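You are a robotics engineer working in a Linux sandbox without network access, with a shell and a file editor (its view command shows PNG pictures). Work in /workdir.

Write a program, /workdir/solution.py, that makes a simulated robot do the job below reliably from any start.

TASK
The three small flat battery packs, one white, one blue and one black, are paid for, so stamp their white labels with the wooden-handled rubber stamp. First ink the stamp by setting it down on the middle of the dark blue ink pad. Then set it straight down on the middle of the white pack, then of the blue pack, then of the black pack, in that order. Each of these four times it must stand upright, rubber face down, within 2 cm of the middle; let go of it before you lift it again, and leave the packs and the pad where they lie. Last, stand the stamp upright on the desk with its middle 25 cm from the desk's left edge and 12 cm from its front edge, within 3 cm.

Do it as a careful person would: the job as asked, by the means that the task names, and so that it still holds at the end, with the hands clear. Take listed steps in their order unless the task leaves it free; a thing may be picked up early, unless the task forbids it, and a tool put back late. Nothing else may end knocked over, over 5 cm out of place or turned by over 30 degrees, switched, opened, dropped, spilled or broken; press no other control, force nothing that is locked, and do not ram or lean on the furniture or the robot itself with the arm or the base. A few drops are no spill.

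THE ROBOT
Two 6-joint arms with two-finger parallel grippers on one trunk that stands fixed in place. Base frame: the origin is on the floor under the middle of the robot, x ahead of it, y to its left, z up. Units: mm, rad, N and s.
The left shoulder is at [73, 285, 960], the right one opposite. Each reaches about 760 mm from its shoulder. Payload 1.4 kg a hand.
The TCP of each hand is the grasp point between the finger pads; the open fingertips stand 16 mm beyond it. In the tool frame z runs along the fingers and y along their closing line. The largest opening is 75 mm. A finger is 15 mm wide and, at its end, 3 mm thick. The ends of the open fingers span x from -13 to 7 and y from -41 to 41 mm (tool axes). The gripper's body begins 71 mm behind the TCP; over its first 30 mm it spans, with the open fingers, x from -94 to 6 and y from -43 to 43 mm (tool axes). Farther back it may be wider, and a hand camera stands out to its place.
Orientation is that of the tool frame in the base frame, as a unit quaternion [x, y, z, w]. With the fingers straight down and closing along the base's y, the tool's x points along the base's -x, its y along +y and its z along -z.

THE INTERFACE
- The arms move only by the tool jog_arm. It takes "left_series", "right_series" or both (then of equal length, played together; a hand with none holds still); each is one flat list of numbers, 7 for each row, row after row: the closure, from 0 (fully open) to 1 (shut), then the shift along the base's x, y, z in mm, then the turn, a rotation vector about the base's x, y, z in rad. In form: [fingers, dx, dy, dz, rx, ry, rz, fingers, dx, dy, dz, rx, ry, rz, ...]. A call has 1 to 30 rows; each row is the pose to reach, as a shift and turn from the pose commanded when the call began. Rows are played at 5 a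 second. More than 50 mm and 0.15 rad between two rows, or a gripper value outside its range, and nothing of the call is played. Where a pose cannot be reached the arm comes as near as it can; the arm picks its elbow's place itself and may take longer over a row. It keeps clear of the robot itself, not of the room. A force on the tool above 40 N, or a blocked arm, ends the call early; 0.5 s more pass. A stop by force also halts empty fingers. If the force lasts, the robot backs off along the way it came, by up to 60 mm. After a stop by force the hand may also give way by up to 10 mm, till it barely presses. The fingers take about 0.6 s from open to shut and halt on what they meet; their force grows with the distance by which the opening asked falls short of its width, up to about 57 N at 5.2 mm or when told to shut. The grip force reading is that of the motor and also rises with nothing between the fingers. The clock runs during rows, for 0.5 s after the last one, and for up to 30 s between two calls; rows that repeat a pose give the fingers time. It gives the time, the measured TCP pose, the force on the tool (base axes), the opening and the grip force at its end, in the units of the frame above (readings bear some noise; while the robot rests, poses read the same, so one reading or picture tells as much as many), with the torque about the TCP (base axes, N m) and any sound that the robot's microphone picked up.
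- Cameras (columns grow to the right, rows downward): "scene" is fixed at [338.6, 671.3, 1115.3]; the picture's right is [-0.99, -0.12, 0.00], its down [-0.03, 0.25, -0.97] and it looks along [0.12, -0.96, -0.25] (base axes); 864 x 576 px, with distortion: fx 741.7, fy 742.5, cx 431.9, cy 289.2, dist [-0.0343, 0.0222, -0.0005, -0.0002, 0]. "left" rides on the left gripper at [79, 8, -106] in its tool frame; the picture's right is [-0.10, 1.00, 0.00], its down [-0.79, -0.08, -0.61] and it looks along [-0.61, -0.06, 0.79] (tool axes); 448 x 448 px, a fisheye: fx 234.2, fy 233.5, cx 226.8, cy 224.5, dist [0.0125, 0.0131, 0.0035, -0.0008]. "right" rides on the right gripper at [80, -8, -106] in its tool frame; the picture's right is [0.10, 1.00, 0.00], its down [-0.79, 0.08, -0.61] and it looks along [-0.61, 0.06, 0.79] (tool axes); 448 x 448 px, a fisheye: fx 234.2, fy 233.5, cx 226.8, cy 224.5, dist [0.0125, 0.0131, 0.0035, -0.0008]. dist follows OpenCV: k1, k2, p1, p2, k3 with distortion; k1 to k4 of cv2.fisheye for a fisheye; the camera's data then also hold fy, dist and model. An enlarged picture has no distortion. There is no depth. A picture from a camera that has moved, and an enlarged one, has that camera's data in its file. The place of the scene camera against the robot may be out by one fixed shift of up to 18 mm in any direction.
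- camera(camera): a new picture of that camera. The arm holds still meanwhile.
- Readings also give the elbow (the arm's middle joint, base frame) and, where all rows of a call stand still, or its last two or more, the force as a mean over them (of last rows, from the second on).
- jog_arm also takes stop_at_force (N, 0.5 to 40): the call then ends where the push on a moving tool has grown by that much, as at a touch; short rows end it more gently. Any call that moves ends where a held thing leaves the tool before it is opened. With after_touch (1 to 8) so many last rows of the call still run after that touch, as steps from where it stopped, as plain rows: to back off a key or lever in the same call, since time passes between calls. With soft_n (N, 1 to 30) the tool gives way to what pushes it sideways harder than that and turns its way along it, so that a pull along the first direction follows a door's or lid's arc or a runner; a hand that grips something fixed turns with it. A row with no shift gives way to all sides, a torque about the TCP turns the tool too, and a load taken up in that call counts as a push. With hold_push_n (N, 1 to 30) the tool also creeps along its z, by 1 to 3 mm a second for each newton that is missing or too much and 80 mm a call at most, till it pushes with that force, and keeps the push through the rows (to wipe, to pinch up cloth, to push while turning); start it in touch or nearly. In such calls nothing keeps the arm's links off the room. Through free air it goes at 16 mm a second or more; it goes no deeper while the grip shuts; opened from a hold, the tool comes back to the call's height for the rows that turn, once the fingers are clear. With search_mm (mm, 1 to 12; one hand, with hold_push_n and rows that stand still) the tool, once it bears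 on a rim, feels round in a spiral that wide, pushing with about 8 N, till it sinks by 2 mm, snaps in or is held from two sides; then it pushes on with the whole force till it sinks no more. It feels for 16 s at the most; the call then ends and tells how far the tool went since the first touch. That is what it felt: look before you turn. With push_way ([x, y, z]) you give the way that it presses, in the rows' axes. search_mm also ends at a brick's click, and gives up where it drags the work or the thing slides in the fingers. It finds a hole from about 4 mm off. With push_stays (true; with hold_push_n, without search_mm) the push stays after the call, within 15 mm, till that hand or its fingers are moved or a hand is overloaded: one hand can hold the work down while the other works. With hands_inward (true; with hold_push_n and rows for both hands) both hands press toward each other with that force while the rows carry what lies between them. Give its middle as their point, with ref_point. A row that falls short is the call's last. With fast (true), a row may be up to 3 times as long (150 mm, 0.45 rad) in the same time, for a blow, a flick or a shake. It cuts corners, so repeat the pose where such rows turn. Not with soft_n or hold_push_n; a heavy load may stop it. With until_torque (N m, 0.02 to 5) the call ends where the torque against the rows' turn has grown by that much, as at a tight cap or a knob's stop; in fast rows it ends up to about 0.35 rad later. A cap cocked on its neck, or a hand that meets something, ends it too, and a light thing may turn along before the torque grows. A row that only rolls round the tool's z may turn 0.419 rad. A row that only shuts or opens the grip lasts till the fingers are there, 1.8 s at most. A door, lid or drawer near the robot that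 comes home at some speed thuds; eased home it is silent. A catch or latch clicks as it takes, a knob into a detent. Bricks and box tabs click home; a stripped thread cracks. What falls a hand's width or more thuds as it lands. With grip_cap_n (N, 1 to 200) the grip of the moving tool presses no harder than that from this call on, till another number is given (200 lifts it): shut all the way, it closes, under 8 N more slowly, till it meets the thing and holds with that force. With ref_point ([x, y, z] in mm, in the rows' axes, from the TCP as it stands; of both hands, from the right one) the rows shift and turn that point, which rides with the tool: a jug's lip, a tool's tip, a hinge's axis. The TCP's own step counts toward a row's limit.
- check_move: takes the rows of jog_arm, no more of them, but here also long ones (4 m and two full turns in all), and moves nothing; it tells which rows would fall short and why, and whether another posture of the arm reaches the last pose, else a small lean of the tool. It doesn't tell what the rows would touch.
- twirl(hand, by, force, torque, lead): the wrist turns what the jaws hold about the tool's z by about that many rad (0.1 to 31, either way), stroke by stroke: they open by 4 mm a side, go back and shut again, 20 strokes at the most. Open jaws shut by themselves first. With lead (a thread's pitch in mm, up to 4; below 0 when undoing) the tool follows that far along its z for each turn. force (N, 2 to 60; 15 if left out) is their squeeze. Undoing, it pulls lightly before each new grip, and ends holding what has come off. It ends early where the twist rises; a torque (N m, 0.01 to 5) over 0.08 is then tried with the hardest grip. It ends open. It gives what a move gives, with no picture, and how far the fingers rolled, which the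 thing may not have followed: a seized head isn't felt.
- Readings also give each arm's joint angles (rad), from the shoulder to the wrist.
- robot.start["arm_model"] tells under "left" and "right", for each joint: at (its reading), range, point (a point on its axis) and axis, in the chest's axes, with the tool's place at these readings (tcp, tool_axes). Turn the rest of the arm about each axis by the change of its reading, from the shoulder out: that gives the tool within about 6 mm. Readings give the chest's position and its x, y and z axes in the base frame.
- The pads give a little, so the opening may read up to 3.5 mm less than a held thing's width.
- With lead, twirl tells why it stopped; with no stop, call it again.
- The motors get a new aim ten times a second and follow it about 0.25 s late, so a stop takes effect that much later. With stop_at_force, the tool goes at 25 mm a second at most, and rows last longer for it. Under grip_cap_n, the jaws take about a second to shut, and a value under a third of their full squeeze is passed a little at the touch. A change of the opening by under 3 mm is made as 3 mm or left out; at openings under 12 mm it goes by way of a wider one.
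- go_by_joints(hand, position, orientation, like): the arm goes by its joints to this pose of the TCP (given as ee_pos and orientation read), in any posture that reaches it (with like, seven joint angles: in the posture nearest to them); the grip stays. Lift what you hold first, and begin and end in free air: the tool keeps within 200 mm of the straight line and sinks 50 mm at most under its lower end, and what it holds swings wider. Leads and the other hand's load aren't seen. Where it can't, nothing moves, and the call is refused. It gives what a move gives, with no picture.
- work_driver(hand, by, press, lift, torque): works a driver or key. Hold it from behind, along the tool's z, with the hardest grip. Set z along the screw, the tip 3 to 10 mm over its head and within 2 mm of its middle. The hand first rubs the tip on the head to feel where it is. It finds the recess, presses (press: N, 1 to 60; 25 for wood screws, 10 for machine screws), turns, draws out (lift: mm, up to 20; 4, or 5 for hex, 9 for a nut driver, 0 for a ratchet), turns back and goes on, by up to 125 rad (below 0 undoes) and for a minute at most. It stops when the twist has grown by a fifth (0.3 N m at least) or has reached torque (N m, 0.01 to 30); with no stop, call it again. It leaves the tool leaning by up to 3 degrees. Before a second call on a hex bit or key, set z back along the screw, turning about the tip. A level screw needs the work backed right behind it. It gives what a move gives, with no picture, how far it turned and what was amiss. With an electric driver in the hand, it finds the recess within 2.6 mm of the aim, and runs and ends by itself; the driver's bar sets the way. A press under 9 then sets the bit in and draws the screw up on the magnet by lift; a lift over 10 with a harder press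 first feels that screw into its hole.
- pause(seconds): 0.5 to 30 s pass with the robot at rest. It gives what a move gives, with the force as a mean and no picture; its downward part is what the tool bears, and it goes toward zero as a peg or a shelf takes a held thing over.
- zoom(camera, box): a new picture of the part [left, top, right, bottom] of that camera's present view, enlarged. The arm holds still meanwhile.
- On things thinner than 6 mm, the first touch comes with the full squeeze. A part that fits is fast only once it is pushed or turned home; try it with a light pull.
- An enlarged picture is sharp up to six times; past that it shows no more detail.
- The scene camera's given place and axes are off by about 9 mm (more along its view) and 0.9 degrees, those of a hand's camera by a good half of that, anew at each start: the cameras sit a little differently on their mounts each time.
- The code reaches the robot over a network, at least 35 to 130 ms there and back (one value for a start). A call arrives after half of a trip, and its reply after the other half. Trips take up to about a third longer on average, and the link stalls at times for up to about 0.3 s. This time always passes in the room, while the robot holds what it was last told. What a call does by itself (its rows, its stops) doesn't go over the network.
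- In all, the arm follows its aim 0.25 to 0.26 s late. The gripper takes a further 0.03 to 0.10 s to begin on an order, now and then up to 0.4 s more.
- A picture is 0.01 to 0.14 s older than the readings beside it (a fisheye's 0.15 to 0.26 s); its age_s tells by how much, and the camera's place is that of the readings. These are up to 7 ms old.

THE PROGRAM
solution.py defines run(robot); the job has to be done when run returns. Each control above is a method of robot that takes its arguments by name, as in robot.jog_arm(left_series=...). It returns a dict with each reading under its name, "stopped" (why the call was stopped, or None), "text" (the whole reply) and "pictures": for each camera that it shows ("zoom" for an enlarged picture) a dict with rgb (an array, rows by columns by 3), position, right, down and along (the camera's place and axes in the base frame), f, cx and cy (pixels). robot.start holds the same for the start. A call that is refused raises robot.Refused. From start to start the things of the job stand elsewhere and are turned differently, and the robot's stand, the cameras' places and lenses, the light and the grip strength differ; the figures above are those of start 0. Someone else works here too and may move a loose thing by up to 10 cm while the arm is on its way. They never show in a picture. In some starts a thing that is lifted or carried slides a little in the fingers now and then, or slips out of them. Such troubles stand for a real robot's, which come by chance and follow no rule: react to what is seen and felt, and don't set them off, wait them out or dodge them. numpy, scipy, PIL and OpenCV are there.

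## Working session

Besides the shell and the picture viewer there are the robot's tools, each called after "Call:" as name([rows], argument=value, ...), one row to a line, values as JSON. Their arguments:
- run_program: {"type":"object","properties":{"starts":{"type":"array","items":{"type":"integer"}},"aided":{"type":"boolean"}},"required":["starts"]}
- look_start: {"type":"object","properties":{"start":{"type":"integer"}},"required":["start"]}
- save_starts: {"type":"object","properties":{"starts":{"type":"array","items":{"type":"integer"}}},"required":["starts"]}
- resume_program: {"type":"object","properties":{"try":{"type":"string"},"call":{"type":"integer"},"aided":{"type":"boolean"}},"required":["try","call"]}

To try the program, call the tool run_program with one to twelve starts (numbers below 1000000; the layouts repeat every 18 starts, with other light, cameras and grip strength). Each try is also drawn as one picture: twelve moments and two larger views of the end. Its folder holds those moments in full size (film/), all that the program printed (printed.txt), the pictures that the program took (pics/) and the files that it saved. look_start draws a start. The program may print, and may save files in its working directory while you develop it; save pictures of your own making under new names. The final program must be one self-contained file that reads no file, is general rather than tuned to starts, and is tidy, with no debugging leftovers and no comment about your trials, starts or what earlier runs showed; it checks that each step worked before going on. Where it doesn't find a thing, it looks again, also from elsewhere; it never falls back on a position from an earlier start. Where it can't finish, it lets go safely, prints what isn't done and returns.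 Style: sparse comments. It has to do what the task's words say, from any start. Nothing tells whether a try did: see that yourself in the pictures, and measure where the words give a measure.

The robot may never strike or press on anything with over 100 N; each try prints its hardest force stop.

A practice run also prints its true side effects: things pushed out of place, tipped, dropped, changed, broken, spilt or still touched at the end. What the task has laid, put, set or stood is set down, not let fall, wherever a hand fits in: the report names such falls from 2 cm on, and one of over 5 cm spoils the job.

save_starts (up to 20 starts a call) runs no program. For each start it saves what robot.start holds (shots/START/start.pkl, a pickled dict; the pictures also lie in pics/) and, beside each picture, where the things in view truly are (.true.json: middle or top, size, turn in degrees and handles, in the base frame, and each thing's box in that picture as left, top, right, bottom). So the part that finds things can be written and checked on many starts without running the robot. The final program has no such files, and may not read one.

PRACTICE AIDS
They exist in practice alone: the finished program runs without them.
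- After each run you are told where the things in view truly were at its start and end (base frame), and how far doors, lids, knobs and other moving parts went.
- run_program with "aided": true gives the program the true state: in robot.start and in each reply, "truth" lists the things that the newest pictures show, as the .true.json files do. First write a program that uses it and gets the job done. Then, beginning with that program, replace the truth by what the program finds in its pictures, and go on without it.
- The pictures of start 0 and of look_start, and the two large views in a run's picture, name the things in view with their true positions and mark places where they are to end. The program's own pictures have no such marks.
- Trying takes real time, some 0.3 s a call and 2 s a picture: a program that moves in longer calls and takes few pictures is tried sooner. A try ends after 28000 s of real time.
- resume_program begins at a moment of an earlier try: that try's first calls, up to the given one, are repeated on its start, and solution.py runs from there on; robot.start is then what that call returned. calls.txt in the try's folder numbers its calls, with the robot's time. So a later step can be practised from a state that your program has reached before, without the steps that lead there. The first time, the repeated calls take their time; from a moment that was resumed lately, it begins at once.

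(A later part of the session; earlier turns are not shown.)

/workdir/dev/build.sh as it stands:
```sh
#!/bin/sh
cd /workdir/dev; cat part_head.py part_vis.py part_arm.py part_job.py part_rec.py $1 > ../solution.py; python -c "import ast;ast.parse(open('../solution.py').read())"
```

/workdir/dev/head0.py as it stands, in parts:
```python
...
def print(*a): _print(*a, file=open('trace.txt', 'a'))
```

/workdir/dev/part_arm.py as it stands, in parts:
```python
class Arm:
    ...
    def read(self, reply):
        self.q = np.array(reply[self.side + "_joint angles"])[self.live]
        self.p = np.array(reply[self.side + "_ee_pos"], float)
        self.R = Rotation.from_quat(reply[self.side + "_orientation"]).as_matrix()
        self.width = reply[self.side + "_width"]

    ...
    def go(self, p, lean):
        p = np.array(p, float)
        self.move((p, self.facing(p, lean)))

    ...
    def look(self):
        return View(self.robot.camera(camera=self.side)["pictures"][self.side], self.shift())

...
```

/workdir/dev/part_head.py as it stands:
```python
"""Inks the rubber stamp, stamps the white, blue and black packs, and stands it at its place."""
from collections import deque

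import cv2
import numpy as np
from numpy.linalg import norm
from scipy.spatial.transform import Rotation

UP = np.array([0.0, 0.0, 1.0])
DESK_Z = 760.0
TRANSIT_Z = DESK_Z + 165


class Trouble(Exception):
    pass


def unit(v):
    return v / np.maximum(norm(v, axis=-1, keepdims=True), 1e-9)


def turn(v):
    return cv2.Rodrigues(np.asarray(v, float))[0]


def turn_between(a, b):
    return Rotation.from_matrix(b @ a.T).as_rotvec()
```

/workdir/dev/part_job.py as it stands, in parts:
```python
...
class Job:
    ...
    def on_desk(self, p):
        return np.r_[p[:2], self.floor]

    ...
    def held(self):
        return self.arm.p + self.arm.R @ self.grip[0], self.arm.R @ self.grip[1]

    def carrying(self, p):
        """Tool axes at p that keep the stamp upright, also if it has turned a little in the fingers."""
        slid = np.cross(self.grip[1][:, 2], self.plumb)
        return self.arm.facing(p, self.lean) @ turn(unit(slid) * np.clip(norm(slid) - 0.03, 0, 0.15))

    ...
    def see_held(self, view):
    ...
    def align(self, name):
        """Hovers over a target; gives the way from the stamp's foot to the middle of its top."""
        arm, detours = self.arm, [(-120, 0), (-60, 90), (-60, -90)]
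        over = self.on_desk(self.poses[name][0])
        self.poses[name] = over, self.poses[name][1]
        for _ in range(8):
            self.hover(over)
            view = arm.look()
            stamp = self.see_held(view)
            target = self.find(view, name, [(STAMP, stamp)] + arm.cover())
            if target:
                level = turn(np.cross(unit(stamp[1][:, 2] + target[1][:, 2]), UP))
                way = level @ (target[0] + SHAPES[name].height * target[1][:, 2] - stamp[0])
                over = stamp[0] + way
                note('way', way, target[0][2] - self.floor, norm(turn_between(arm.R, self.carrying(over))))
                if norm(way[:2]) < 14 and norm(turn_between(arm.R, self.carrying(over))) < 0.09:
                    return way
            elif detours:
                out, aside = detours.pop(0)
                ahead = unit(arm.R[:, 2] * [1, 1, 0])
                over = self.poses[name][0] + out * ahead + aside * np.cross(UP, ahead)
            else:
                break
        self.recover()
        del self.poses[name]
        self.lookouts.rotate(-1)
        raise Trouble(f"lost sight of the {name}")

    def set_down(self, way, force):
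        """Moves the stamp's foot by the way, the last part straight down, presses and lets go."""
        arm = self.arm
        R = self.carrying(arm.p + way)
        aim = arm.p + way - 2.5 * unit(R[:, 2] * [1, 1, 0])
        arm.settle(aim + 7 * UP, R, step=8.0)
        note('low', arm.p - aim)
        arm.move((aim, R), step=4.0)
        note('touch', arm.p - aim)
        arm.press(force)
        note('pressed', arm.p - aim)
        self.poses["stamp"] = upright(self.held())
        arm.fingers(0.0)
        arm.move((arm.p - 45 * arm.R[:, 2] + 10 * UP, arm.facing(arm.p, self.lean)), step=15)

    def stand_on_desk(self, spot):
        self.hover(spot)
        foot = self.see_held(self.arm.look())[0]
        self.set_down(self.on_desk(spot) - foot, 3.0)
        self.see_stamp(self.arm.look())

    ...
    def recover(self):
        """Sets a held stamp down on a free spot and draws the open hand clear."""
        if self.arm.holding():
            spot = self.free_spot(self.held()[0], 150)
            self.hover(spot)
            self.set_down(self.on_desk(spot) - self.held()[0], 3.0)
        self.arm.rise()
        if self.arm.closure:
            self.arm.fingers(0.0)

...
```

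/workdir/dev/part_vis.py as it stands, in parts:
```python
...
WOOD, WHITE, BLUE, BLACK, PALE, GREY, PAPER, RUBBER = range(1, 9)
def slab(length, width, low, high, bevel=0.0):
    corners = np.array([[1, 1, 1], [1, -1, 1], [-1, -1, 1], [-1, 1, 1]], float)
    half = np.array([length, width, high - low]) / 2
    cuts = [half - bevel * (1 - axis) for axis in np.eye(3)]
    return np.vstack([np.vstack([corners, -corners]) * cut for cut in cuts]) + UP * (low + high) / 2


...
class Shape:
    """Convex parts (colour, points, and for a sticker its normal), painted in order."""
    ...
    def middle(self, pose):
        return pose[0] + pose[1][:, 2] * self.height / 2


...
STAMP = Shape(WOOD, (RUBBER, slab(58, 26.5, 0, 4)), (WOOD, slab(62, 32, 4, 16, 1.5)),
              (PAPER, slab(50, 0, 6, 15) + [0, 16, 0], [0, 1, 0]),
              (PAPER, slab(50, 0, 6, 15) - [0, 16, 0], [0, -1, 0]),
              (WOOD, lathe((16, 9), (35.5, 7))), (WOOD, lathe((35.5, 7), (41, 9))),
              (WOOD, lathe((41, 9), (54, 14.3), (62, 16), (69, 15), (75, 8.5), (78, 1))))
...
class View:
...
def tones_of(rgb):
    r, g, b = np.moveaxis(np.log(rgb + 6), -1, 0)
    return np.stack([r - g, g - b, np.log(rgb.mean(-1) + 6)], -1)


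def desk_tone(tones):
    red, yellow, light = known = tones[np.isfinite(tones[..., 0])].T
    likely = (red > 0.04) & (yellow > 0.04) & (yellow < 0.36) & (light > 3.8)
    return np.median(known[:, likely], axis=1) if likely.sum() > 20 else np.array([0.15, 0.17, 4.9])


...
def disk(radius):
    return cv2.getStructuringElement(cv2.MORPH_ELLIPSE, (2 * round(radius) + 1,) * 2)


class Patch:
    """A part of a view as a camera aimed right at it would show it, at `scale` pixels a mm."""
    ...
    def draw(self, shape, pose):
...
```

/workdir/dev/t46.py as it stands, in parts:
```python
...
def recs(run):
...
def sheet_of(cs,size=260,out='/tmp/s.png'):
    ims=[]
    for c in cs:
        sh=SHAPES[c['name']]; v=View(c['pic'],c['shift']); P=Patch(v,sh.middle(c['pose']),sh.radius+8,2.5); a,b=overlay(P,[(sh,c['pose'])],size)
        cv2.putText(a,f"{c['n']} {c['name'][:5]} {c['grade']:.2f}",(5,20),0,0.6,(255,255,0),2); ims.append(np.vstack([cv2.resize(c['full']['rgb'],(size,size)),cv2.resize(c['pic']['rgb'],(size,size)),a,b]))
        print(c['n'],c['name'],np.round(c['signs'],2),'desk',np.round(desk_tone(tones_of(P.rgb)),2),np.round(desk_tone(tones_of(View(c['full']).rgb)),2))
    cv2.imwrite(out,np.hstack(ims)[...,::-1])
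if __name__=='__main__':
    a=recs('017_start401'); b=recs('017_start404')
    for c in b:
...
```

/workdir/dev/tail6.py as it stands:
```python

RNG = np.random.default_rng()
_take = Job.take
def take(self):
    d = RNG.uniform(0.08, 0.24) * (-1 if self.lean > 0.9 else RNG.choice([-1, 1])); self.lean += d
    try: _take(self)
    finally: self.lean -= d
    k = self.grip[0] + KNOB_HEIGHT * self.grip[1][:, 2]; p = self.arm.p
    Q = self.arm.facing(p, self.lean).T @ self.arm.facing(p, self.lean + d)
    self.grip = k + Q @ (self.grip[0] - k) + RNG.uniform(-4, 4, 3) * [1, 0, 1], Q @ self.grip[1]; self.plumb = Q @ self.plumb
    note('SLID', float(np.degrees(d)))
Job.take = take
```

```bash
cd /workdir/dev; python - <<'E'
s=open('part_job.py').read()
def rep(a,b):
    global s
    assert s.count(a)==1,a
    s=s.replace(a,b)
rep('''    def set_down(self, way, force):
        """Moves the stamp's foot by the way, the last part straight down, presses and lets go."""
        arm = self.arm
        R = self.carrying(arm.p + way)
        aim = arm.p + way - 2.5 * unit(R[:, 2] * [1, 1, 0])
''','''    def set_down(self, foot, force):
        """Brings the stamp's foot over a point and straight down on it, presses and lets go."""
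        arm = self.arm
        R = self.carrying(foot)
        aim = foot - R @ self.grip[0] - 2.5 * unit(R[:, 2] * [1, 1, 0])
''')
rep('''"""Hovers over a target; gives the way from the stamp's foot to the middle of its top."""''','''"""Hovers over a target and gives the middle of its top, as seen beside the stamp's foot."""''')
rep("                    return way\n","                    return over\n")
rep('''        foot = self.see_held(self.arm.look())[0]
        self.set_down(self.on_desk(spot) - foot, 3.0)
''','''        self.see_held(self.arm.look())
        self.set_down(self.on_desk(spot), 3.0)
''')
rep("self.set_down(self.on_desk(spot) - self.held()[0], 3.0)","self.set_down(self.on_desk(spot), 3.0)")
open('part_job.py','w').write(s)
E
cat tail3.py > tail7.py; cat tail6.py >> tail7.py; sed -i 's/d = RNG.uniform(0.08, 0.24) \* (-1 if self.lean > 0.9 else RNG.choice(\[-1, 1\]))/d = RNG.uniform(0.08, 0.24) * (RNG.random() < 0.4) * (0 if self.lean > 0.9 else RNG.choice([-1, 1]))/' tail7.py; ./build.sh tail7.py
```

```text
(no output)
```

Call:
run_program(starts=[414,415,416,417,418,419,420,421], aided=true)

```text
start 414: the program ran to its end; ended at 183 s after 167 calls; force stops 0; side effects: stamp tipped; stamp was dropped, not set down; rubber stamp was let fall 6 cm into its place; picture: runs/021_start414/film.png
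truly, at the start (base frame, mm): rubber stamp middle [483.0, -208.0, 799.0], turned -90.0 degrees; open ink pad middle [598.0, -33.0, 765.0], turned -90.0 degrees; white cell pack middle [632.0, -334.0, 765.0], turned 75.0 degrees; blue cell pack middle [567.0, -311.0, 765.0], turned 124.0 degrees; black cell pack middle [454.0, -286.0, 765.0], turned -10.0 degrees; repair desk middle [790.0, -450.0, 380.0], turned -90.0 degrees
truly, at the end (base frame, mm): rubber stamp middle [460.0, -253.0, 776.0], turned -103.0 degrees; open ink pad middle [598.0, -33.0, 765.0], turned -90.0 degrees; white cell pack middle [632.0, -334.0, 765.0], turned 75.0 degrees; blue cell pack middle [566.0, -311.0, 765.0], turned 122.0 degrees; black cell pack middle [420.0, -292.0, 765.0], turned 0.0 degrees; repair desk middle [790.0, -450.0, 380.0], turned -90.0 degrees
truly, parts that move: parts scale tare button slides from 0 (shut) to 2 (open) mm: -0 at the start, -0 to -0 on the way, -0 at the end; inner thumbstick turns from 0 (shut) to 22 (open) degrees: 0 at the start, 0 to 0 on the way, 0 at the end; charge key slides from 0 (shut) to 2 (open) mm: -0 at the start, -0 to -0 on the way, -0 at the end; store key slides from 0 (shut) to 2 (open) mm: -0 at the start, -0 to -0 on the way, -0 at the end; left trigger turns from 0 (shut) to 18 (open) degrees: -0 at the start, -0 to -0 on the way, -0 at the end
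Done: find the desk's corner
Done: set the stamp on the ink pad
Done: set the stamp on the white pack
Done: set the stamp on the blue pack
Setback: the right hand was stopped on its way
Setback: the stamp does not stand where it should
Setback: the stamp does not stand where it should
Setback: the stamp does not stand where it should
Setback: the stamp does not stand where it should
Setback: the stamp does not stand where it should
Setback: the stamp does not stand where it should
Not done: set the stamp on the black pack; stand the stamp at its place

start 415: the program ran to its end; ended at 293 s after 257 calls; force stops 0; side effects: stamp tipped; stamp was dropped, not set down; rubber stamp was let fall 4 cm into its place; picture: runs/021_start415/film.png
truly, at the start (base frame, mm): rubber stamp middle [478.0, -123.0, 799.0], turned -90.0 degrees; open ink pad middle [567.0, -33.0, 765.0], turned 114.0 degrees; white cell pack middle [554.0, -269.0, 765.0], turned -45.0 degrees; blue cell pack middle [408.0, -138.0, 765.0], turned 21.0 degrees; black cell pack middle [420.0, -291.0, 765.0], turned 82.0 degrees; repair desk middle [740.0, -400.0, 380.0], turned -90.0 degrees; brass screw middle [653.0, -180.0, 775.0], turned 94.0 degrees; brass screw middle [654.0, -162.0, 775.0], turned -156.0 degrees; screw dish middle [665.0, -165.0, 772.0], turned -90.0 degrees; brass screw middle [678.0, -168.0, 775.0], turned -36.0 degrees; brass screw middle [676.0, -151.0, 775.0], turned -106.0 degrees; repair card middle [660.0, 30.0, 760.0], turned -86.0 degrees; parts scale tare button middle [704.0, 215.0, 779.0], slid to -0.0 (shut 0.0, open 2.0)
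truly, at the end (base frame, mm): rubber stamp middle [426.0, -245.0, 776.0], turned -83.0 degrees; open ink pad middle [567.0, -33.0, 765.0], turned 114.0 degrees; white cell pack middle [554.0, -269.0, 765.0], turned -45.0 degrees; blue cell pack middle [408.0, -138.0, 765.0], turned 21.0 degrees; black cell pack middle [420.0, -291.0, 765.0], turned 84.0 degrees; repair desk middle [740.0, -400.0, 380.0], turned -90.0 degrees; brass screw middle [653.0, -180.0, 775.0], turned 94.0 degrees; brass screw middle [654.0, -162.0, 775.0], turned -156.0 degrees
truly, parts that move: parts scale tare button slides from 0 (shut) to 2 (open) mm: -0 at the start, -0 to -0 on the way, -0 at the end; charge key slides from 0 (shut) to 2 (open) mm: -0 at the start, -0 to -0 on the way, -0 at the end
Done: find the desk's corner
Setback: the stamp is not where it was
Setback: the fingers missed the knob
Setback: the stamp is not where it was
Done: set the stamp on the ink pad
Done: set the stamp on the white pack
Setback: the right hand was stopped on its way
Setback: cannot find the stamp
Setback: cannot find the stamp
Setback: the stamp does not stand where it should
Setback: the stamp does not stand where it should
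Setback: cannot find the stamp
Setback: cannot find the stamp
Not done: set the stamp on the blue pack; set the stamp on the black pack; stand the stamp at its place

start 416: the program ran to its end; ended at 345 s after 232 calls; force stops 0; side effects: stamp tipped; stamp on the floor; picture: runs/021_start416/film.png
truly, at the start (base frame, mm): rubber stamp middle [462.0, 72.0, 799.0], turned -90.0 degrees; open ink pad middle [570.0, -9.0, 765.0], turned -70.0 degrees; white cell pack middle [523.0, -292.0, 765.0], turned 7.0 degrees; blue cell pack middle [452.0, -211.0, 765.0], turned 130.0 degrees; black cell pack middle [379.0, -206.0, 765.0], turned 170.0 degrees; repair desk middle [740.0, -400.0, 380.0], turned -90.0 degrees; screw dish middle [665.0, -165.0, 772.0], turned -90.0 degrees
truly, at the end (base frame, mm): rubber stamp middle [501.0, -789.0, 16.0], turned -28.0 degrees; open ink pad middle [570.0, -9.0, 765.0], turned -70.0 degrees; white cell pack middle [523.0, -292.0, 765.0], turned 7.0 degrees; blue cell pack middle [463.0, -200.0, 765.0], turned 136.0 degrees; black cell pack middle [379.0, -206.0, 765.0], turned 170.0 degrees; repair desk middle [740.0, -400.0, 380.0], turned -90.0 degrees
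truly, parts that move: parts scale tare button slides from 0 (shut) to 2 (open) mm: -0 at the start, -0 to -0 on the way, -0 at the end; middle right spares cabinet drawer slides from 0 (shut) to 125 (open) mm: 0 at the start, 0 to 0 on the way, 0 at the end; bottom right spares cabinet drawer slides from 0 (shut) to 125 (open) mm: 0 at the start, 0 to 0 on the way, 0 at the end; top right spares cabinet drawer slides from 0 (shut) to 125 (open) mm: 0 at the start, 0 to 0 on the way, 0 at the end; charge key slides from 0 (shut) to 2 (open) mm: -0 at the start, -0 to -0 on the way, -0 at the end; store key slides from 0 (shut) to 2 (open) mm: -0 at the start, -0 to -0 on the way, -0 at the end; inner thumbstick turns from 0 (shut) to 22 (open) degrees: 0 at the start, 0 to 0 on the way, 0 at the end
Done: find the desk's corner
Setback: the stamp is not where it was
Done: set the stamp on the ink pad
Done: set the stamp on the white pack
Done: set the stamp on the blue pack
Setback: the right hand was stopped on its way
Setback: cannot find the stamp
Setback: the stamp does not stand where it should
Setback: cannot find the stamp
Setback: the stamp does not stand where it should
Setback: cannot find the stamp
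Setback: cannot find the stamp
Not done: set the stamp on the black pack; stand the stamp at its place

start 417: the program ran to its end; ended at 216 s after 183 calls; force stops 0; side effects: none; picture: runs/021_start417/film.png
truly, at the start (base frame, mm): rubber stamp middle [400.0, 36.0, 799.0], turned -90.0 degrees; open ink pad middle [488.0, 65.0, 765.0], turned 122.0 degrees; white cell pack middle [517.0, -235.0, 765.0], turned 176.0 degrees; blue cell pack middle [536.0, -139.0, 765.0], turned -81.0 degrees; black cell pack middle [520.0, -73.0, 765.0], turned -22.0 degrees; repair desk middle [740.0, -350.0, 380.0], turned -90.0 degrees; brass screw middle [653.0, -130.0, 775.0], turned 94.0 degrees; screw dish middle [665.0, -115.0, 772.0], turned -90.0 degrees; brass screw middle [676.0, -101.0, 775.0], turned -106.0 degrees; repair card middle [660.0, 80.0, 760.0], turned -86.0 degrees; parts scale tare button middle [704.0, 265.0, 779.0], slid to -0.0 (shut 0.0, open 2.0)
truly, at the end (base frame, mm): rubber stamp middle [460.0, 208.0, 799.0], turned -76.0 degrees; open ink pad middle [488.0, 65.0, 765.0], turned 122.0 degrees; white cell pack middle [517.0, -235.0, 765.0], turned 176.0 degrees; blue cell pack middle [535.0, -140.0, 765.0], turned -81.0 degrees; black cell pack middle [521.0, -72.0, 765.0], turned -22.0 degrees; repair desk middle [740.0, -350.0, 380.0], turned -90.0 degrees
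truly, parts that move: parts scale tare button slides from 0 (shut) to 2 (open) mm: -0 at the start, -0 to -0 on the way, -0 at the end; right trigger turns from 0 (shut) to 18 (open) degrees: -0 at the start, -0 to -0 on the way, -0 at the end; outer thumbstick turns from 0 (shut) to 22 (open) degrees: 0 at the start, 0 to 0 on the way, 0 at the end
Done: find the desk's corner
Setback: the stamp is not where it was
Done: set the stamp on the ink pad
Done: set the stamp on the white pack
Done: set the stamp on the blue pack
Setback: the right hand was stopped on its way
Done: set the stamp on the black pack
Done: stand the stamp at its place

start 418: the program ran to its end; ended at 191 s after 114 calls; force stops 0; side effects: stamp on the floor; stamp was dropped, not set down; rubber stamp was let fall 77 cm into its place; picture: runs/021_start418/film.png
truly, at the start (base frame, mm): rubber stamp middle [427.0, -40.0, 799.0], turned -90.0 degrees; open ink pad middle [540.0, -13.0, 765.0], turned 126.0 degrees; white cell pack middle [596.0, -201.0, 765.0], turned -116.0 degrees; blue cell pack middle [517.0, -184.0, 765.0], turned -101.0 degrees; black cell pack middle [476.0, -112.0, 765.0], turned -83.0 degrees; repair desk middle [790.0, -350.0, 380.0], turned -90.0 degrees; repair card middle [710.0, 80.0, 760.0], turned -86.0 degrees; brass screw middle [703.0, -130.0, 775.0], turned 94.0 degrees; brass screw middle [704.0, -112.0, 775.0], turned -156.0 degrees; screw dish middle [715.0, -115.0, 772.0], turned -90.0 degrees; brass screw middle [728.0, -118.0, 775.0], turned -36.0 degrees; brass screw middle [726.0, -101.0, 775.0], turned -106.0 degrees
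truly, at the end (base frame, mm): rubber stamp middle [350.0, -99.0, 39.0], turned 154.0 degrees; open ink pad middle [540.0, -13.0, 765.0], turned 126.0 degrees; white cell pack middle [596.0, -201.0, 765.0], turned -116.0 degrees; blue cell pack middle [517.0, -184.0, 765.0], turned -101.0 degrees; black cell pack middle [477.0, -112.0, 765.0], turned -86.0 degrees; repair desk middle [790.0, -350.0, 380.0], turned -90.0 degrees
truly, parts that move: parts scale tare button slides from 0 (shut) to 2 (open) mm: -0 at the start, -0 to -0 on the way, -0 at the end
Done: find the desk's corner
Setback: the stamp is not where it was
Setback: the right hand was stopped on its way
Setback: cannot find the stamp
Setback: cannot find the stamp
Setback: cannot find the stamp
Setback: cannot find the stamp
Setback: cannot find the stamp
Not done: set the stamp on the ink pad; set the stamp on the white pack; set the stamp on the blue pack; set the stamp on the black pack; stand the stamp at its place

start 419: the program ran to its end; ended at 116 s after 104 calls; force stops 0; side effects: none; picture: runs/021_start419/film.png
truly, at the start (base frame, mm): rubber stamp middle [456.0, 39.0, 799.0], turned -90.0 degrees; open ink pad middle [551.0, 41.0, 765.0], turned -167.0 degrees; white cell pack middle [632.0, -178.0, 765.0], turned -76.0 degrees; blue cell pack middle [554.0, -92.0, 765.0], turned -23.0 degrees; black cell pack middle [453.0, -92.0, 765.0], turned 156.0 degrees; repair desk middle [790.0, -350.0, 380.0], turned -90.0 degrees; repair card middle [710.0, 80.0, 760.0], turned -86.0 degrees; parts scale tare button middle [754.0, 265.0, 779.0], slid to -0.0 (shut 0.0, open 2.0)
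truly, at the end (base frame, mm): rubber stamp middle [566.0, 3.0, 807.0], turned -111.0 degrees; open ink pad middle [551.0, 41.0, 765.0], turned -167.0 degrees; white cell pack middle [632.0, -178.0, 765.0], turned -76.0 degrees; blue cell pack middle [554.0, -92.0, 765.0], turned -23.0 degrees; black cell pack middle [453.0, -92.0, 765.0], turned 156.0 degrees; repair desk middle [790.0, -350.0, 380.0], turned -90.0 degrees
truly, parts that move: parts scale tare button slides from 0 (shut) to 2 (open) mm: -0 at the start, -0 to -0 on the way, -0 at the end
Done: find the desk's corner
Setback: the stamp is not where it was
Done: set the stamp on the ink pad
Setback: the right hand was stopped on its way
Setback: the stamp does not stand where it should
Setback: the stamp does not stand where it should
Setback: the stamp does not stand where it should
Setback: the stamp does not stand where it should
Setback: the stamp does not stand where it should
Setback: the stamp does not stand where it should
Not done: set the stamp on the white pack; set the stamp on the blue pack; set the stamp on the black pack; stand the stamp at its place

start 420: the program ran to its end; ended at 203 s after 188 calls; force stops 0; side effects: stamp tipped; rubber stamp was let fall 4 cm into its place; picture: runs/021_start420/film.png
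truly, at the start (base frame, mm): rubber stamp middle [396.0, -13.0, 799.0], turned -90.0 degrees; open ink pad middle [551.0, -24.0, 765.0], turned 83.0 degrees; white cell pack middle [528.0, -118.0, 765.0], turned -79.0 degrees; blue cell pack middle [470.0, -286.0, 765.0], turned -87.0 degrees; black cell pack middle [379.0, -279.0, 765.0], turned -107.0 degrees; repair desk middle [740.0, -400.0, 380.0], turned -90.0 degrees; screw dish middle [665.0, -165.0, 772.0], turned -90.0 degrees; repair card middle [660.0, 30.0, 760.0], turned -86.0 degrees
truly, at the end (base frame, mm): rubber stamp middle [436.0, -122.0, 776.0], turned -104.0 degrees; open ink pad middle [551.0, -24.0, 765.0], turned 83.0 degrees; white cell pack middle [528.0, -118.0, 765.0], turned -79.0 degrees; blue cell pack middle [470.0, -286.0, 765.0], turned -87.0 degrees; black cell pack middle [379.0, -279.0, 765.0], turned -107.0 degrees; repair desk middle [740.0, -400.0, 380.0], turned -90.0 degrees; brass screw middle [653.0, -180.0, 775.0], turned 94.0 degrees; brass screw middle [654.0, -162.0, 775.0], turned -156.0 degrees
truly, parts that move: parts scale tare button slides from 0 (shut) to 2 (open) mm: -0 at the start, -0 to -0 on the way, -0 at the end; charge key slides from 0 (shut) to 2 (open) mm: -0 at the start, -0 to -0 on the way, -0 at the end; inner thumbstick turns from 0 (shut) to 22 (open) degrees: 0 at the start, 0 to 0 on the way, 0 at the end; left paddle microswitch button slides from 0 (shut) to 1 (open) mm: -0 at the start, -0 to -0 on the way, -0 at the end
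Done: find the desk's corner
Setback: the stamp is not where it was
Done: set the stamp on the ink pad
Done: set the stamp on the white pack
Setback: the right hand was stopped on its way
Setback: the stamp does not stand where it should
Setback: the stamp does not stand where it should
Setback: the stamp does not stand where it should
Setback: the stamp does not stand where it should
Setback: the stamp does not stand where it should
Setback: the stamp does not stand where it should
Not done: set the stamp on the blue pack; set the stamp on the black pack; stand the stamp at its place

start 421: the program ran to its end; ended at 289 s after 260 calls; force stops 0; side effects: none; picture: runs/021_start421/film.png
truly, at the start (base frame, mm): rubber stamp middle [449.0, -2.0, 799.0], turned -90.0 degrees; open ink pad middle [536.0, 22.0, 765.0], turned -104.0 degrees; white cell pack middle [623.0, -74.0, 765.0], turned -69.0 degrees; blue cell pack middle [485.0, -267.0, 765.0], turned -109.0 degrees; black cell pack middle [432.0, -153.0, 765.0], turned 97.0 degrees; repair desk middle [790.0, -400.0, 380.0], turned -90.0 degrees; repair card middle [710.0, 30.0, 760.0], turned -86.0 degrees; screw dish middle [715.0, -165.0, 772.0], turned -90.0 degrees
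truly, at the end (base frame, mm): rubber stamp middle [518.0, 145.0, 799.0], turned -64.0 degrees; open ink pad middle [536.0, 22.0, 765.0], turned -104.0 degrees; white cell pack middle [623.0, -74.0, 765.0], turned -69.0 degrees; blue cell pack middle [485.0, -267.0, 765.0], turned -109.0 degrees; black cell pack middle [432.0, -153.0, 765.0], turned 97.0 degrees; repair desk middle [790.0, -400.0, 380.0], turned -90.0 degrees
truly, parts that move: parts scale tare button slides from 0 (shut) to 2 (open) mm: -0 at the start, -0 to -0 on the way, -0 at the end; charge key slides from 0 (shut) to 2 (open) mm: -0 at the start, -0 to -0 on the way, -0 at the end; inner thumbstick turns from 0 (shut) to 22 (open) degrees: 0 at the start, 0 to 0 on the way, 0 at the end; left trigger turns from 0 (shut) to 18 (open) degrees: -0 at the start, -0 to -0 on the way, -0 at the end; right trigger turns from 0 (shut) to 18 (open) degrees: -0 at the start, -0 to -0 on the way, -0 at the end
Done: find the desk's corner
Setback: the stamp is not where it was
Done: set the stamp on the ink pad
Done: set the stamp on the white pack
Setback: the right hand was stopped on its way
Done: set the stamp on the blue pack
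Done: set the stamp on the black pack
Done: stand the stamp at its place
```

```bash
cd /workdir/dev; sed -n '/DROPPED/,$p' ../runs/021_start416/trace.txt | awk '/recognise/ && $(NF-9)<0.2 {next} {print}' | cut -c1-150 | head -40; echo; sed -n '/DROPPED/,$p' ../runs/021_start419/trace.txt | cut -c1-150 | head -14; echo; grep -B8 DROPPED ../runs/021_start418/trace.txt | cut -c1-150; grep -B14 "missed" ../runs/021_start415/trace.txt | cut -c1-150
```

```text
[108 135.3] DROPPED 0.00   || [ 493. -741.   32.] z5.0 t92
[108 135.3] SETBACK the right hand was stopped on its way   || [ 493. -741.   32.] z5.0 t92
[119 151.2] recognise stamp [ 604.1 -124.4  760. ] [667.  -51.5 687.3] -2.03 1.52 -0.48 -0.48   || [ 501. -789.   16.] z-1.0 t89
[122 155.5] recognise stamp [332.1 -44.4 760. ] [329.4 -45.1 850.7] -2.13 2.46 0.86 0.86   || [ 501. -789.   16.] z-1.0 t89
[126 163.6] recognise stamp [334.1  57.6 760. ] [333.7  65.  786.3] 0.28 0.31 0.61 0.61   || [ 501. -789.   16.] z-1.0 t89
[129 170.6] SETBACK cannot find the stamp   || [ 501. -789.   16.] z-1.0 t89
[132 172.7] recognise stamp [ 332.1 -138.4  760. ] [ 329.7 -155.9  846.4] -2.03 2.31 0.88 0.88   || [ 501. -789.   16.] z-1.0 t89
[136 178.9] recognise stamp [540.1 369.6 760. ] [662.7 451.8 681. ] -2.76 1.73 -0.99 -0.99   || [ 501. -789.   16.] z-1.0 t89
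[140 184.8] recognise stamp [ 602.1 -128.4  760. ] [661.6 -67.5 699.2] -1.70 1.13 -0.53 -0.53   || [ 501. -789.   16.] z-1.0 t89
[143 189.2] recognise stamp [332.1 -44.4 760. ] [329.5 -46.6 852.9] -2.29 2.53 0.84 0.84   || [ 501. -789.   16.] z-1.0 t89
[151 206.6] recognise stamp [335.5  67.3 782.5] [285.3   6.9 794.3] -0.67 0.58 0.47 0.47   || [ 501. -789.   16.] z-1.0 t89
[151 206.6] SETBACK the stamp does not stand where it should   || [ 501. -789.   16.] z-1.0 t89
[154 210.7] recognise stamp [ 332.1 -144.4  760. ] [ 330.3 -157.3  847.2] -2.05 2.34 0.91 0.91   || [ 501. -789.   16.] z-1.0 t89
[161 222.1] recognise stamp [ 602.1 -128.4  760. ] [659.7 -46.2 690.9] -2.03 1.40 -0.61 -0.61   || [ 501. -789.   16.] z-1.0 t89
[164 226.4] recognise stamp [332.1 -46.4 760. ] [328.3 -48.6 862.8] -2.58 2.86 0.86 0.86   || [ 501. -789.   16.] z-1.0 t89
[168 234.4] recognise stamp [334.1  57.6 760. ] [334.8  65.2 787.9] 0.23 0.36 0.62 0.62   || [ 501. -789.   16.] z-1.0 t89
[171 241.4] SETBACK cannot find the stamp   || [ 501. -789.   16.] z-1.0 t89
[180 254.2] recognise stamp [ 606.1 -128.4  760. ] [664.5 -68.3 693.2] -1.92 1.33 -0.56 -0.56   || [ 501. -789.   16.] z-1.0 t89
[183 258.5] recognise stamp [332.1 -44.4 760. ] [320.3 -44.6 849.8] -2.20 2.43 0.84 0.84   || [ 501. -789.   16.] z-1.0 t89
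[191 275.3] recognise stamp [335.6  64.9 782.8] [283.2 -10.6 817.7] -1.27 1.36 0.66 0.66   || [ 501. -789.   16.] z-1.0 t89
[191 275.3] SETBACK the stamp does not stand where it should   || [ 501. -789.   16.] z-1.0 t89
[194 279.1] recognise stamp [ 332.1 -136.4  760. ] [ 330.3 -160.5  845.9] -1.92 2.30 0.92 0.92   || [ 501. -789.   16.] z-1.0 t89
[201 290.4] recognise stamp [ 602.1 -124.4  760. ] [663.6 -66.2 690.7] -1.93 1.41 -0.48 -0.48   || [ 501. -789.   16.] z-1.0 t89
[204 294.7] recognise stamp [332.1 -44.4 760. ] [329.  -40.2 857. ] -2.44 2.67 0.84 0.84   || [ 501. -789.   16.] z-1.0 t89
[208 302.9] recognise stamp [336.1  55.6 760. ] [335.1  61.9 787.2] 0.24 0.34 0.61 0.61   || [ 501. -789.   16.] z-1.0 t89
[211 309.8] SETBACK cannot find the stamp   || [ 501. -789.   16.] z-1.0 t89
[214 311.9] recognise stamp [ 332.1 -142.4  760. ] [ 330.  -170.6  848.1] -1.95 2.37 0.91 0.91   || [ 501. -789.   16.] z-1.0 t89
[221 323.3] recognise stamp [ 602.1 -124.4  760. ] [666.9 -43.1 686.2] -2.20 1.56 -0.62 -0.62   || [ 501. -789.   16.] z-1.0 t89
[224 327.6] recognise stamp [332.1 -46.4 760. ] [329.9 -47.7 840.6] -1.74 2.12 0.91 0.91   || [ 501. -789.   16.] z-1.0 t89
[228 335.5] recognise stamp [334.1  57.6 760. ] [335.   66.2 785. ] 0.33 0.27 0.62 0.62   || [ 501. -789.   16.] z-1.0 t89
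[231 342.5] SETBACK cannot find the stamp   || [ 501. -789.   16.] z-1.0 t89

[64 67.9] DROPPED 0.00   || [566.   4. 807.] z759.0 t19
[64 67.9] SETBACK the right hand was stopped on its way   || [566.   4. 807.] z759.0 t19
[69 73.5] recognise stamp [550.  -11.5 760. ] [566.7  16.7 751.2] 0.88 0.00 0.94 0.94   || [566.   3. 807.] z759.0 t19
[72 76.8] recognise stamp [566.7  16.7 751.2] [568.5  14.5 763.2] 1.04 0.00 0.92 0.92   || [566.   3. 807.] z759.0 t19
[72 76.8] SETBACK the stamp does not stand where it should   || [566.   3. 807.] z759.0 t19
[75 80.2] recognise stamp [552.   -9.5 760. ] [566.1  15.9 751.9] 0.88 0.00 0.93 0.93   || [566.   3. 807.] z759.0 t19
[78 83.5] recognise stamp [566.1  15.9 751.9] [567.8  14.7 763.6] 1.03 0.00 0.91 0.91   || [566.   3. 807.] z759.0 t19
[78 83.5] SETBACK the stamp does not stand where it should   || [566.   3. 807.] z759.0 t19
[81 86.7] recognise stamp [552.   -9.5 760. ] [567.4  17.3 750.8] 0.87 0.00 0.93 0.93   || [566.   3. 807.] z759.0 t19
[84 90.2] recognise stamp [567.4  17.3 750.8] [569.1  15.3 764. ] 1.04 0.00 0.92 0.92   || [566.   3. 807.] z759.0 t19
[84 90.2] SETBACK the stamp does not stand where it should   || [566.   3. 807.] z759.0 t19
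[87 93.4] recognise stamp [550.  -11.5 760. ] [566.8  16.4 751.2] 0.87 0.00 0.93 0.93   || [566.   3. 807.] z759.0 t19
[90 97.3] recognise stamp [566.8  16.4 751.2] [568.6  14.9 763. ] 1.03 0.00 0.91 0.91   || [566.   3. 807.] z759.0 t19
[90 97.3] SETBACK the stamp does not stand where it should   || [566.   3. 807.] z759.0 t19

[19 26.3] recognise stamp [423.8 -28.6 757.5] [426.9 -30.2 759.4] 1.05 0.00 0.93 0.93   || [427. -40. 799.] z760.0 t0
[19 26.3] take 70 [ 45.8  -3.8 101.1] [ 4.4 -4.1  1.8]   || [427. -40. 799.] z760.0 t0
[22 28.3] recognise stamp [426.9 -30.2 759.4] [429.2 -32.4 759.9] 1.02 0.00 0.91 0.91   || [427. -40. 799.] z760.0 t0
[22 28.3] take 45 [11.2 -0.6 51.8] [ 1.6 -2.8  0.5]   || [427. -40. 799.] z760.0 t0
[26 31.6] recognise stamp [429.2 -32.4 759.9] [428.7 -32.1 760.3] 0.98 0.00 0.87 0.87   || [427. -40. 799.] z760.0 t0
[26 31.6] take 0 [ 1.2  0.6 -0.7] [-1.2  0.5  0.4]   || [427. -40. 799.] z760.0 t0
[27 33.4] closed 28.80   || [427. -40. 799.] z760.0 t0
[28 35.0] SLID 8.68   || [426. -41. 833.] z794.0 t0
[30 38.0] DROPPED 0.00   || [350. -99.  39.] z0.0 t0
[20 29.2] recognise stamp [ 497.8 -179.7  760. ] [453.7 -86.5 774.1] 0.42 0.00 0.57 0.57   || [ 478. -123.  799.] z760.0 t0
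[20 29.2] take 70 [ 50.7 -81.6  72.2] [-66.2 -50.3  10.8]   || [ 478. -123.  799.] z760.0 t0
[20 29.2] SETBACK the stamp is not where it was   || [ 478. -123.  799.] z760.0 t0
[23 31.6] recognise stamp [453.7 -86.5 774.1] [447.6 -89.1 779.1] 0.36 0.07 0.39 0.39   || [ 478. -123.  799.] z760.0 t0
[23 31.6] take 70 [42.9 -9.1 95.2] [-7.4 -6.9  4.8]   || [ 478. -123.  799.] z760.0 t0
[26 33.2] recognise stamp [447.6 -89.1 779.1] [444.3 -86.  770.2] 0.38 0.00 0.32 0.32   || [ 478. -123.  799.] z760.0 t0
[26 33.2] take 45 [23.7 -0.2 52.2] [-5.5  2.5 -9. ]   || [ 478. -123.  799.] z760.0 t0
[30 36.5] recognise stamp [444.3 -86.  770.2] [454.1 -99.4 758.8] 0.39 0.00 0.39 0.39   || [ 478. -123.  799.] z760.0 t0
[30 36.5] take 0 [ 4.2  2.2 16.5] [  9.6  -8.1 -11.2]   || [ 478. -123.  799.] z760.0 t0
[34 39.1] recognise stamp [454.1 -99.4 758.8] [ 459.9 -100.7  756.1] 0.37 0.00 0.36 0.36   || [ 478. -123.  799.] z760.0 t0
[34 39.1] take 0 [1.1 3.6 5.3] [ 5.4 -0.5 -2.8]   || [ 478. -123.  799.] z760.0 t0
[37 40.6] recognise stamp [ 459.9 -100.7  756.1] [ 463.1 -104.9  756.6] 0.38 0.00 0.37 0.37   || [ 478. -123.  799.] z760.0 t0
[37 40.6] take 0 [-0.3 -1.9  0.6] [-1.  -1.8  0. ]   || [ 478. -123.  799.] z760.0 t0
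[38 42.3] closed 0.00   || [ 478. -123.  799.] z760.0 t0
[38 42.3] SETBACK the fingers missed the knob   || [ 478. -123.  799.] z760.0 t0
```

View /workdir/runs/021_start416/film.png

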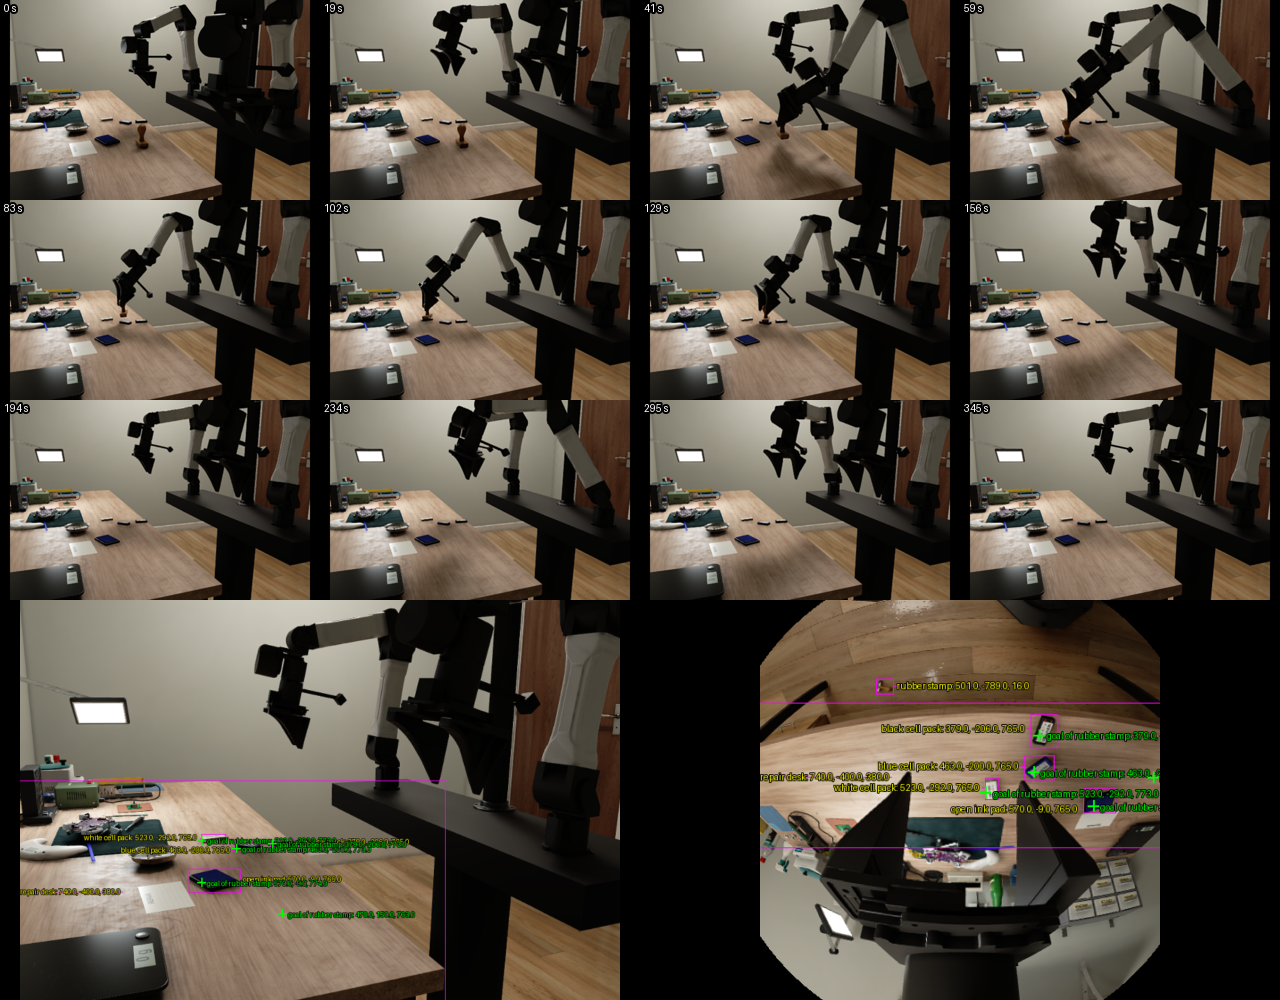

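```bash
cd /workdir/dev; cat > t50.py <<'E'
from t46 import *
a=[c for c in recs('021_start415') if c['n'] in (20,23,30,37)]
b=[c for c in recs('021_start416') if c['n'] in (228,)]
sheet_of(a+b,size=240)
E
python t50.py; sed -n 1,40p ../runs/021_start415/trace.txt | grep -v "pack\|pad" | cut -c1-150 | head -12
```

```text
20 stamp [0.   0.57 0.57] desk [0.15 0.13 4.71] [0.11 0.14 4.77]
23 stamp [0.07 0.39 0.39] desk [0.2  0.19 4.44] [0.1  0.14 4.77]
30 stamp [0.   0.39 0.39] desk [0.13 0.12 4.62] [0.16 0.15 4.7 ]
37 stamp [0.   0.37 0.37] desk [0.1  0.11 4.64] [0.18 0.17 4.77]
228 stamp [0.27 0.62 0.62] desk [0.22 0.29 4.44] [0.18 0.21 4.77]
[3 8.0] corner 0.96 [358.1 405.3 760. ]   || [ 478. -123.  799.] z760.0 t0
[6 16.1] mount right [-5.1  3.  -0.1]   || [ 478. -123.  799.] z760.0 t0
[8 16.1] recognise stamp [ 344.1 -164.7  760. ] [ 324.8 -136.1  854. ] -2.30 2.57 0.97 0.97   || [ 478. -123.  799.] z760.0 t0
[9 16.1] recognise stamp [ 498.1 -106.7  760. ] [ 502.4 -106.4  762.3] 0.93 0.00 0.93 0.93   || [ 478. -123.  799.] z760.0 t0
[13 16.1] JOLT stamp [23.3 60.6  0. ]   || [ 478. -123.  799.] z760.0 t0
[16 26.2] mount left [-5.3 -2.6 -3. ]   || [ 478. -123.  799.] z760.0 t0
[19 29.2] recognise stamp [525.8 -45.7 762.3] [601.5 -99.5 731.5] -0.61 0.05 -0.43 -0.43   || [ 478. -123.  799.] z760.0 t0
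[20 29.2] recognise stamp [ 497.8 -179.7  760. ] [453.7 -86.5 774.1] 0.42 0.00 0.57 0.57   || [ 478. -123.  799.] z760.0 t0
[20 29.2] take 70 [ 50.7 -81.6  72.2] [-66.2 -50.3  10.8]   || [ 478. -123.  799.] z760.0 t0
[20 29.2] SETBACK the stamp is not where it was   || [ 478. -123.  799.] z760.0 t0
[23 31.6] recognise stamp [453.7 -86.5 774.1] [447.6 -89.1 779.1] 0.36 0.07 0.39 0.39   || [ 478. -123.  799.] z760.0 t0
[23 31.6] take 70 [42.9 -9.1 95.2] [-7.4 -6.9  4.8]   || [ 478. -123.  799.] z760.0 t0
```

View /tmp/s.png

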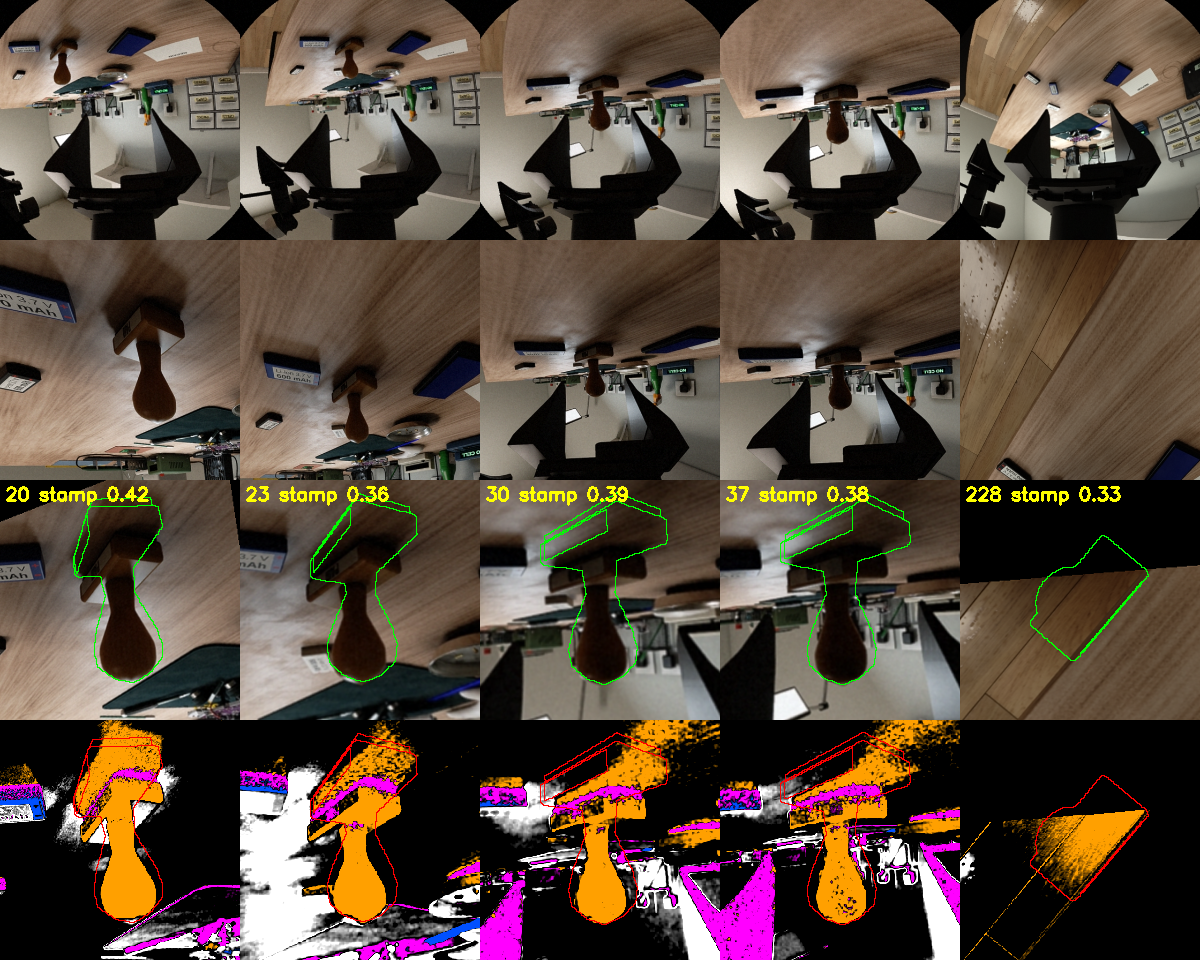

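```bash
cd /workdir/dev; cat > t54.py <<'E'
from t46 import *
A=[]
for d in sorted(glob.glob('/workdir/runs/01[679]_*')+glob.glob('/workdir/runs/02[01]_*')):
    r=d.split('/')[-1]
    for c in recs(r):
        if c['name']=='stamp':
            t=c['T'].get('rubber stamp'); c['run']=r
            c['tilt']=t['tilt'] if t else 0; c['err']=norm((np.array(t['centre'])-c['pose'][0])[:2]) if t else 0
            A.append(c)
pickle.dump(A,open('/tmp/stamps.pkl','wb')); print(len(A))
rng=np.random.default_rng(0); I=[];H=[]
for c in A:
    if c['tilt']>3 or not (c['grade']>0.55 or c['run']=='017_start401' and c['err']<14 and c['grade']>0.2): continue
    v=View(c['pic'],c['shift']); P=Patch(v,STAMP.middle(c['pose']),STAMP.radius+25,1.5); im=P.draw(STAMP,c['pose'])
    T=tones_of(P.rgb); desk=desk_tone(T); F=np.dstack([T-desk,P.rgb,np.broadcast_to(desk,T.shape)])
    ins=(cv2.erode(np.uint8(im==WOOD),disk(3))>0)&P.seen
    big=Shape(WOOD,(WOOD,slab(130,110,0,0.1))); out=(P.draw(big,c['pose'])>0)&(cv2.dilate(im,disk(4))==0)&P.seen
    for m,L in((ins,I),(out,H)):
        x=F[m]
        if len(x): L.append(x[rng.integers(len(x),size=400)])
I=np.vstack(I);H=np.vstack(H); np.savez('/tmp/px.npz',I=I,H=H); print(I.shape,H.shape)
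rows=[]
for a,b in((0,1),(3,4)):
  ims=[]
  for lo,hi in((-3,-2),(-2,-1.6),(-1.6,-1.2),(-1.2,-.8),(-.8,-.4),(-.4,1)):
    im=np.zeros((250,250,3))
    for X,ch in((I,1),(H,2)):
        x=X[(X[:,2]>lo)&(X[:,2]<hi)]
        u,w=(x[:,0],x[:,1]) if a==0 else (x[:,0]+x[:,6],x[:,1]+x[:,7])
        h=np.histogram2d(w,u,125,[[-.25,1],[-.25,1]])[0]; im[...,ch]=cv2.resize(np.log1p(h)/5*255,(250,250),interpolation=0)
    im=np.uint8(np.clip(im,0,255))
    for k in range(0,250,50): im[k,:,0]=200; im[:,k,0]=200
    cv2.putText(im,f'{lo}..{hi}',(100,240),0,.5,(255,255,255)); ims.append(im)
  rows.append(np.hstack(ims))
cv2.imwrite('/tmp/s.png',np.vstack(rows))
E
python t54.py
```

```text
770
(229600, 9) (229200, 9)
```

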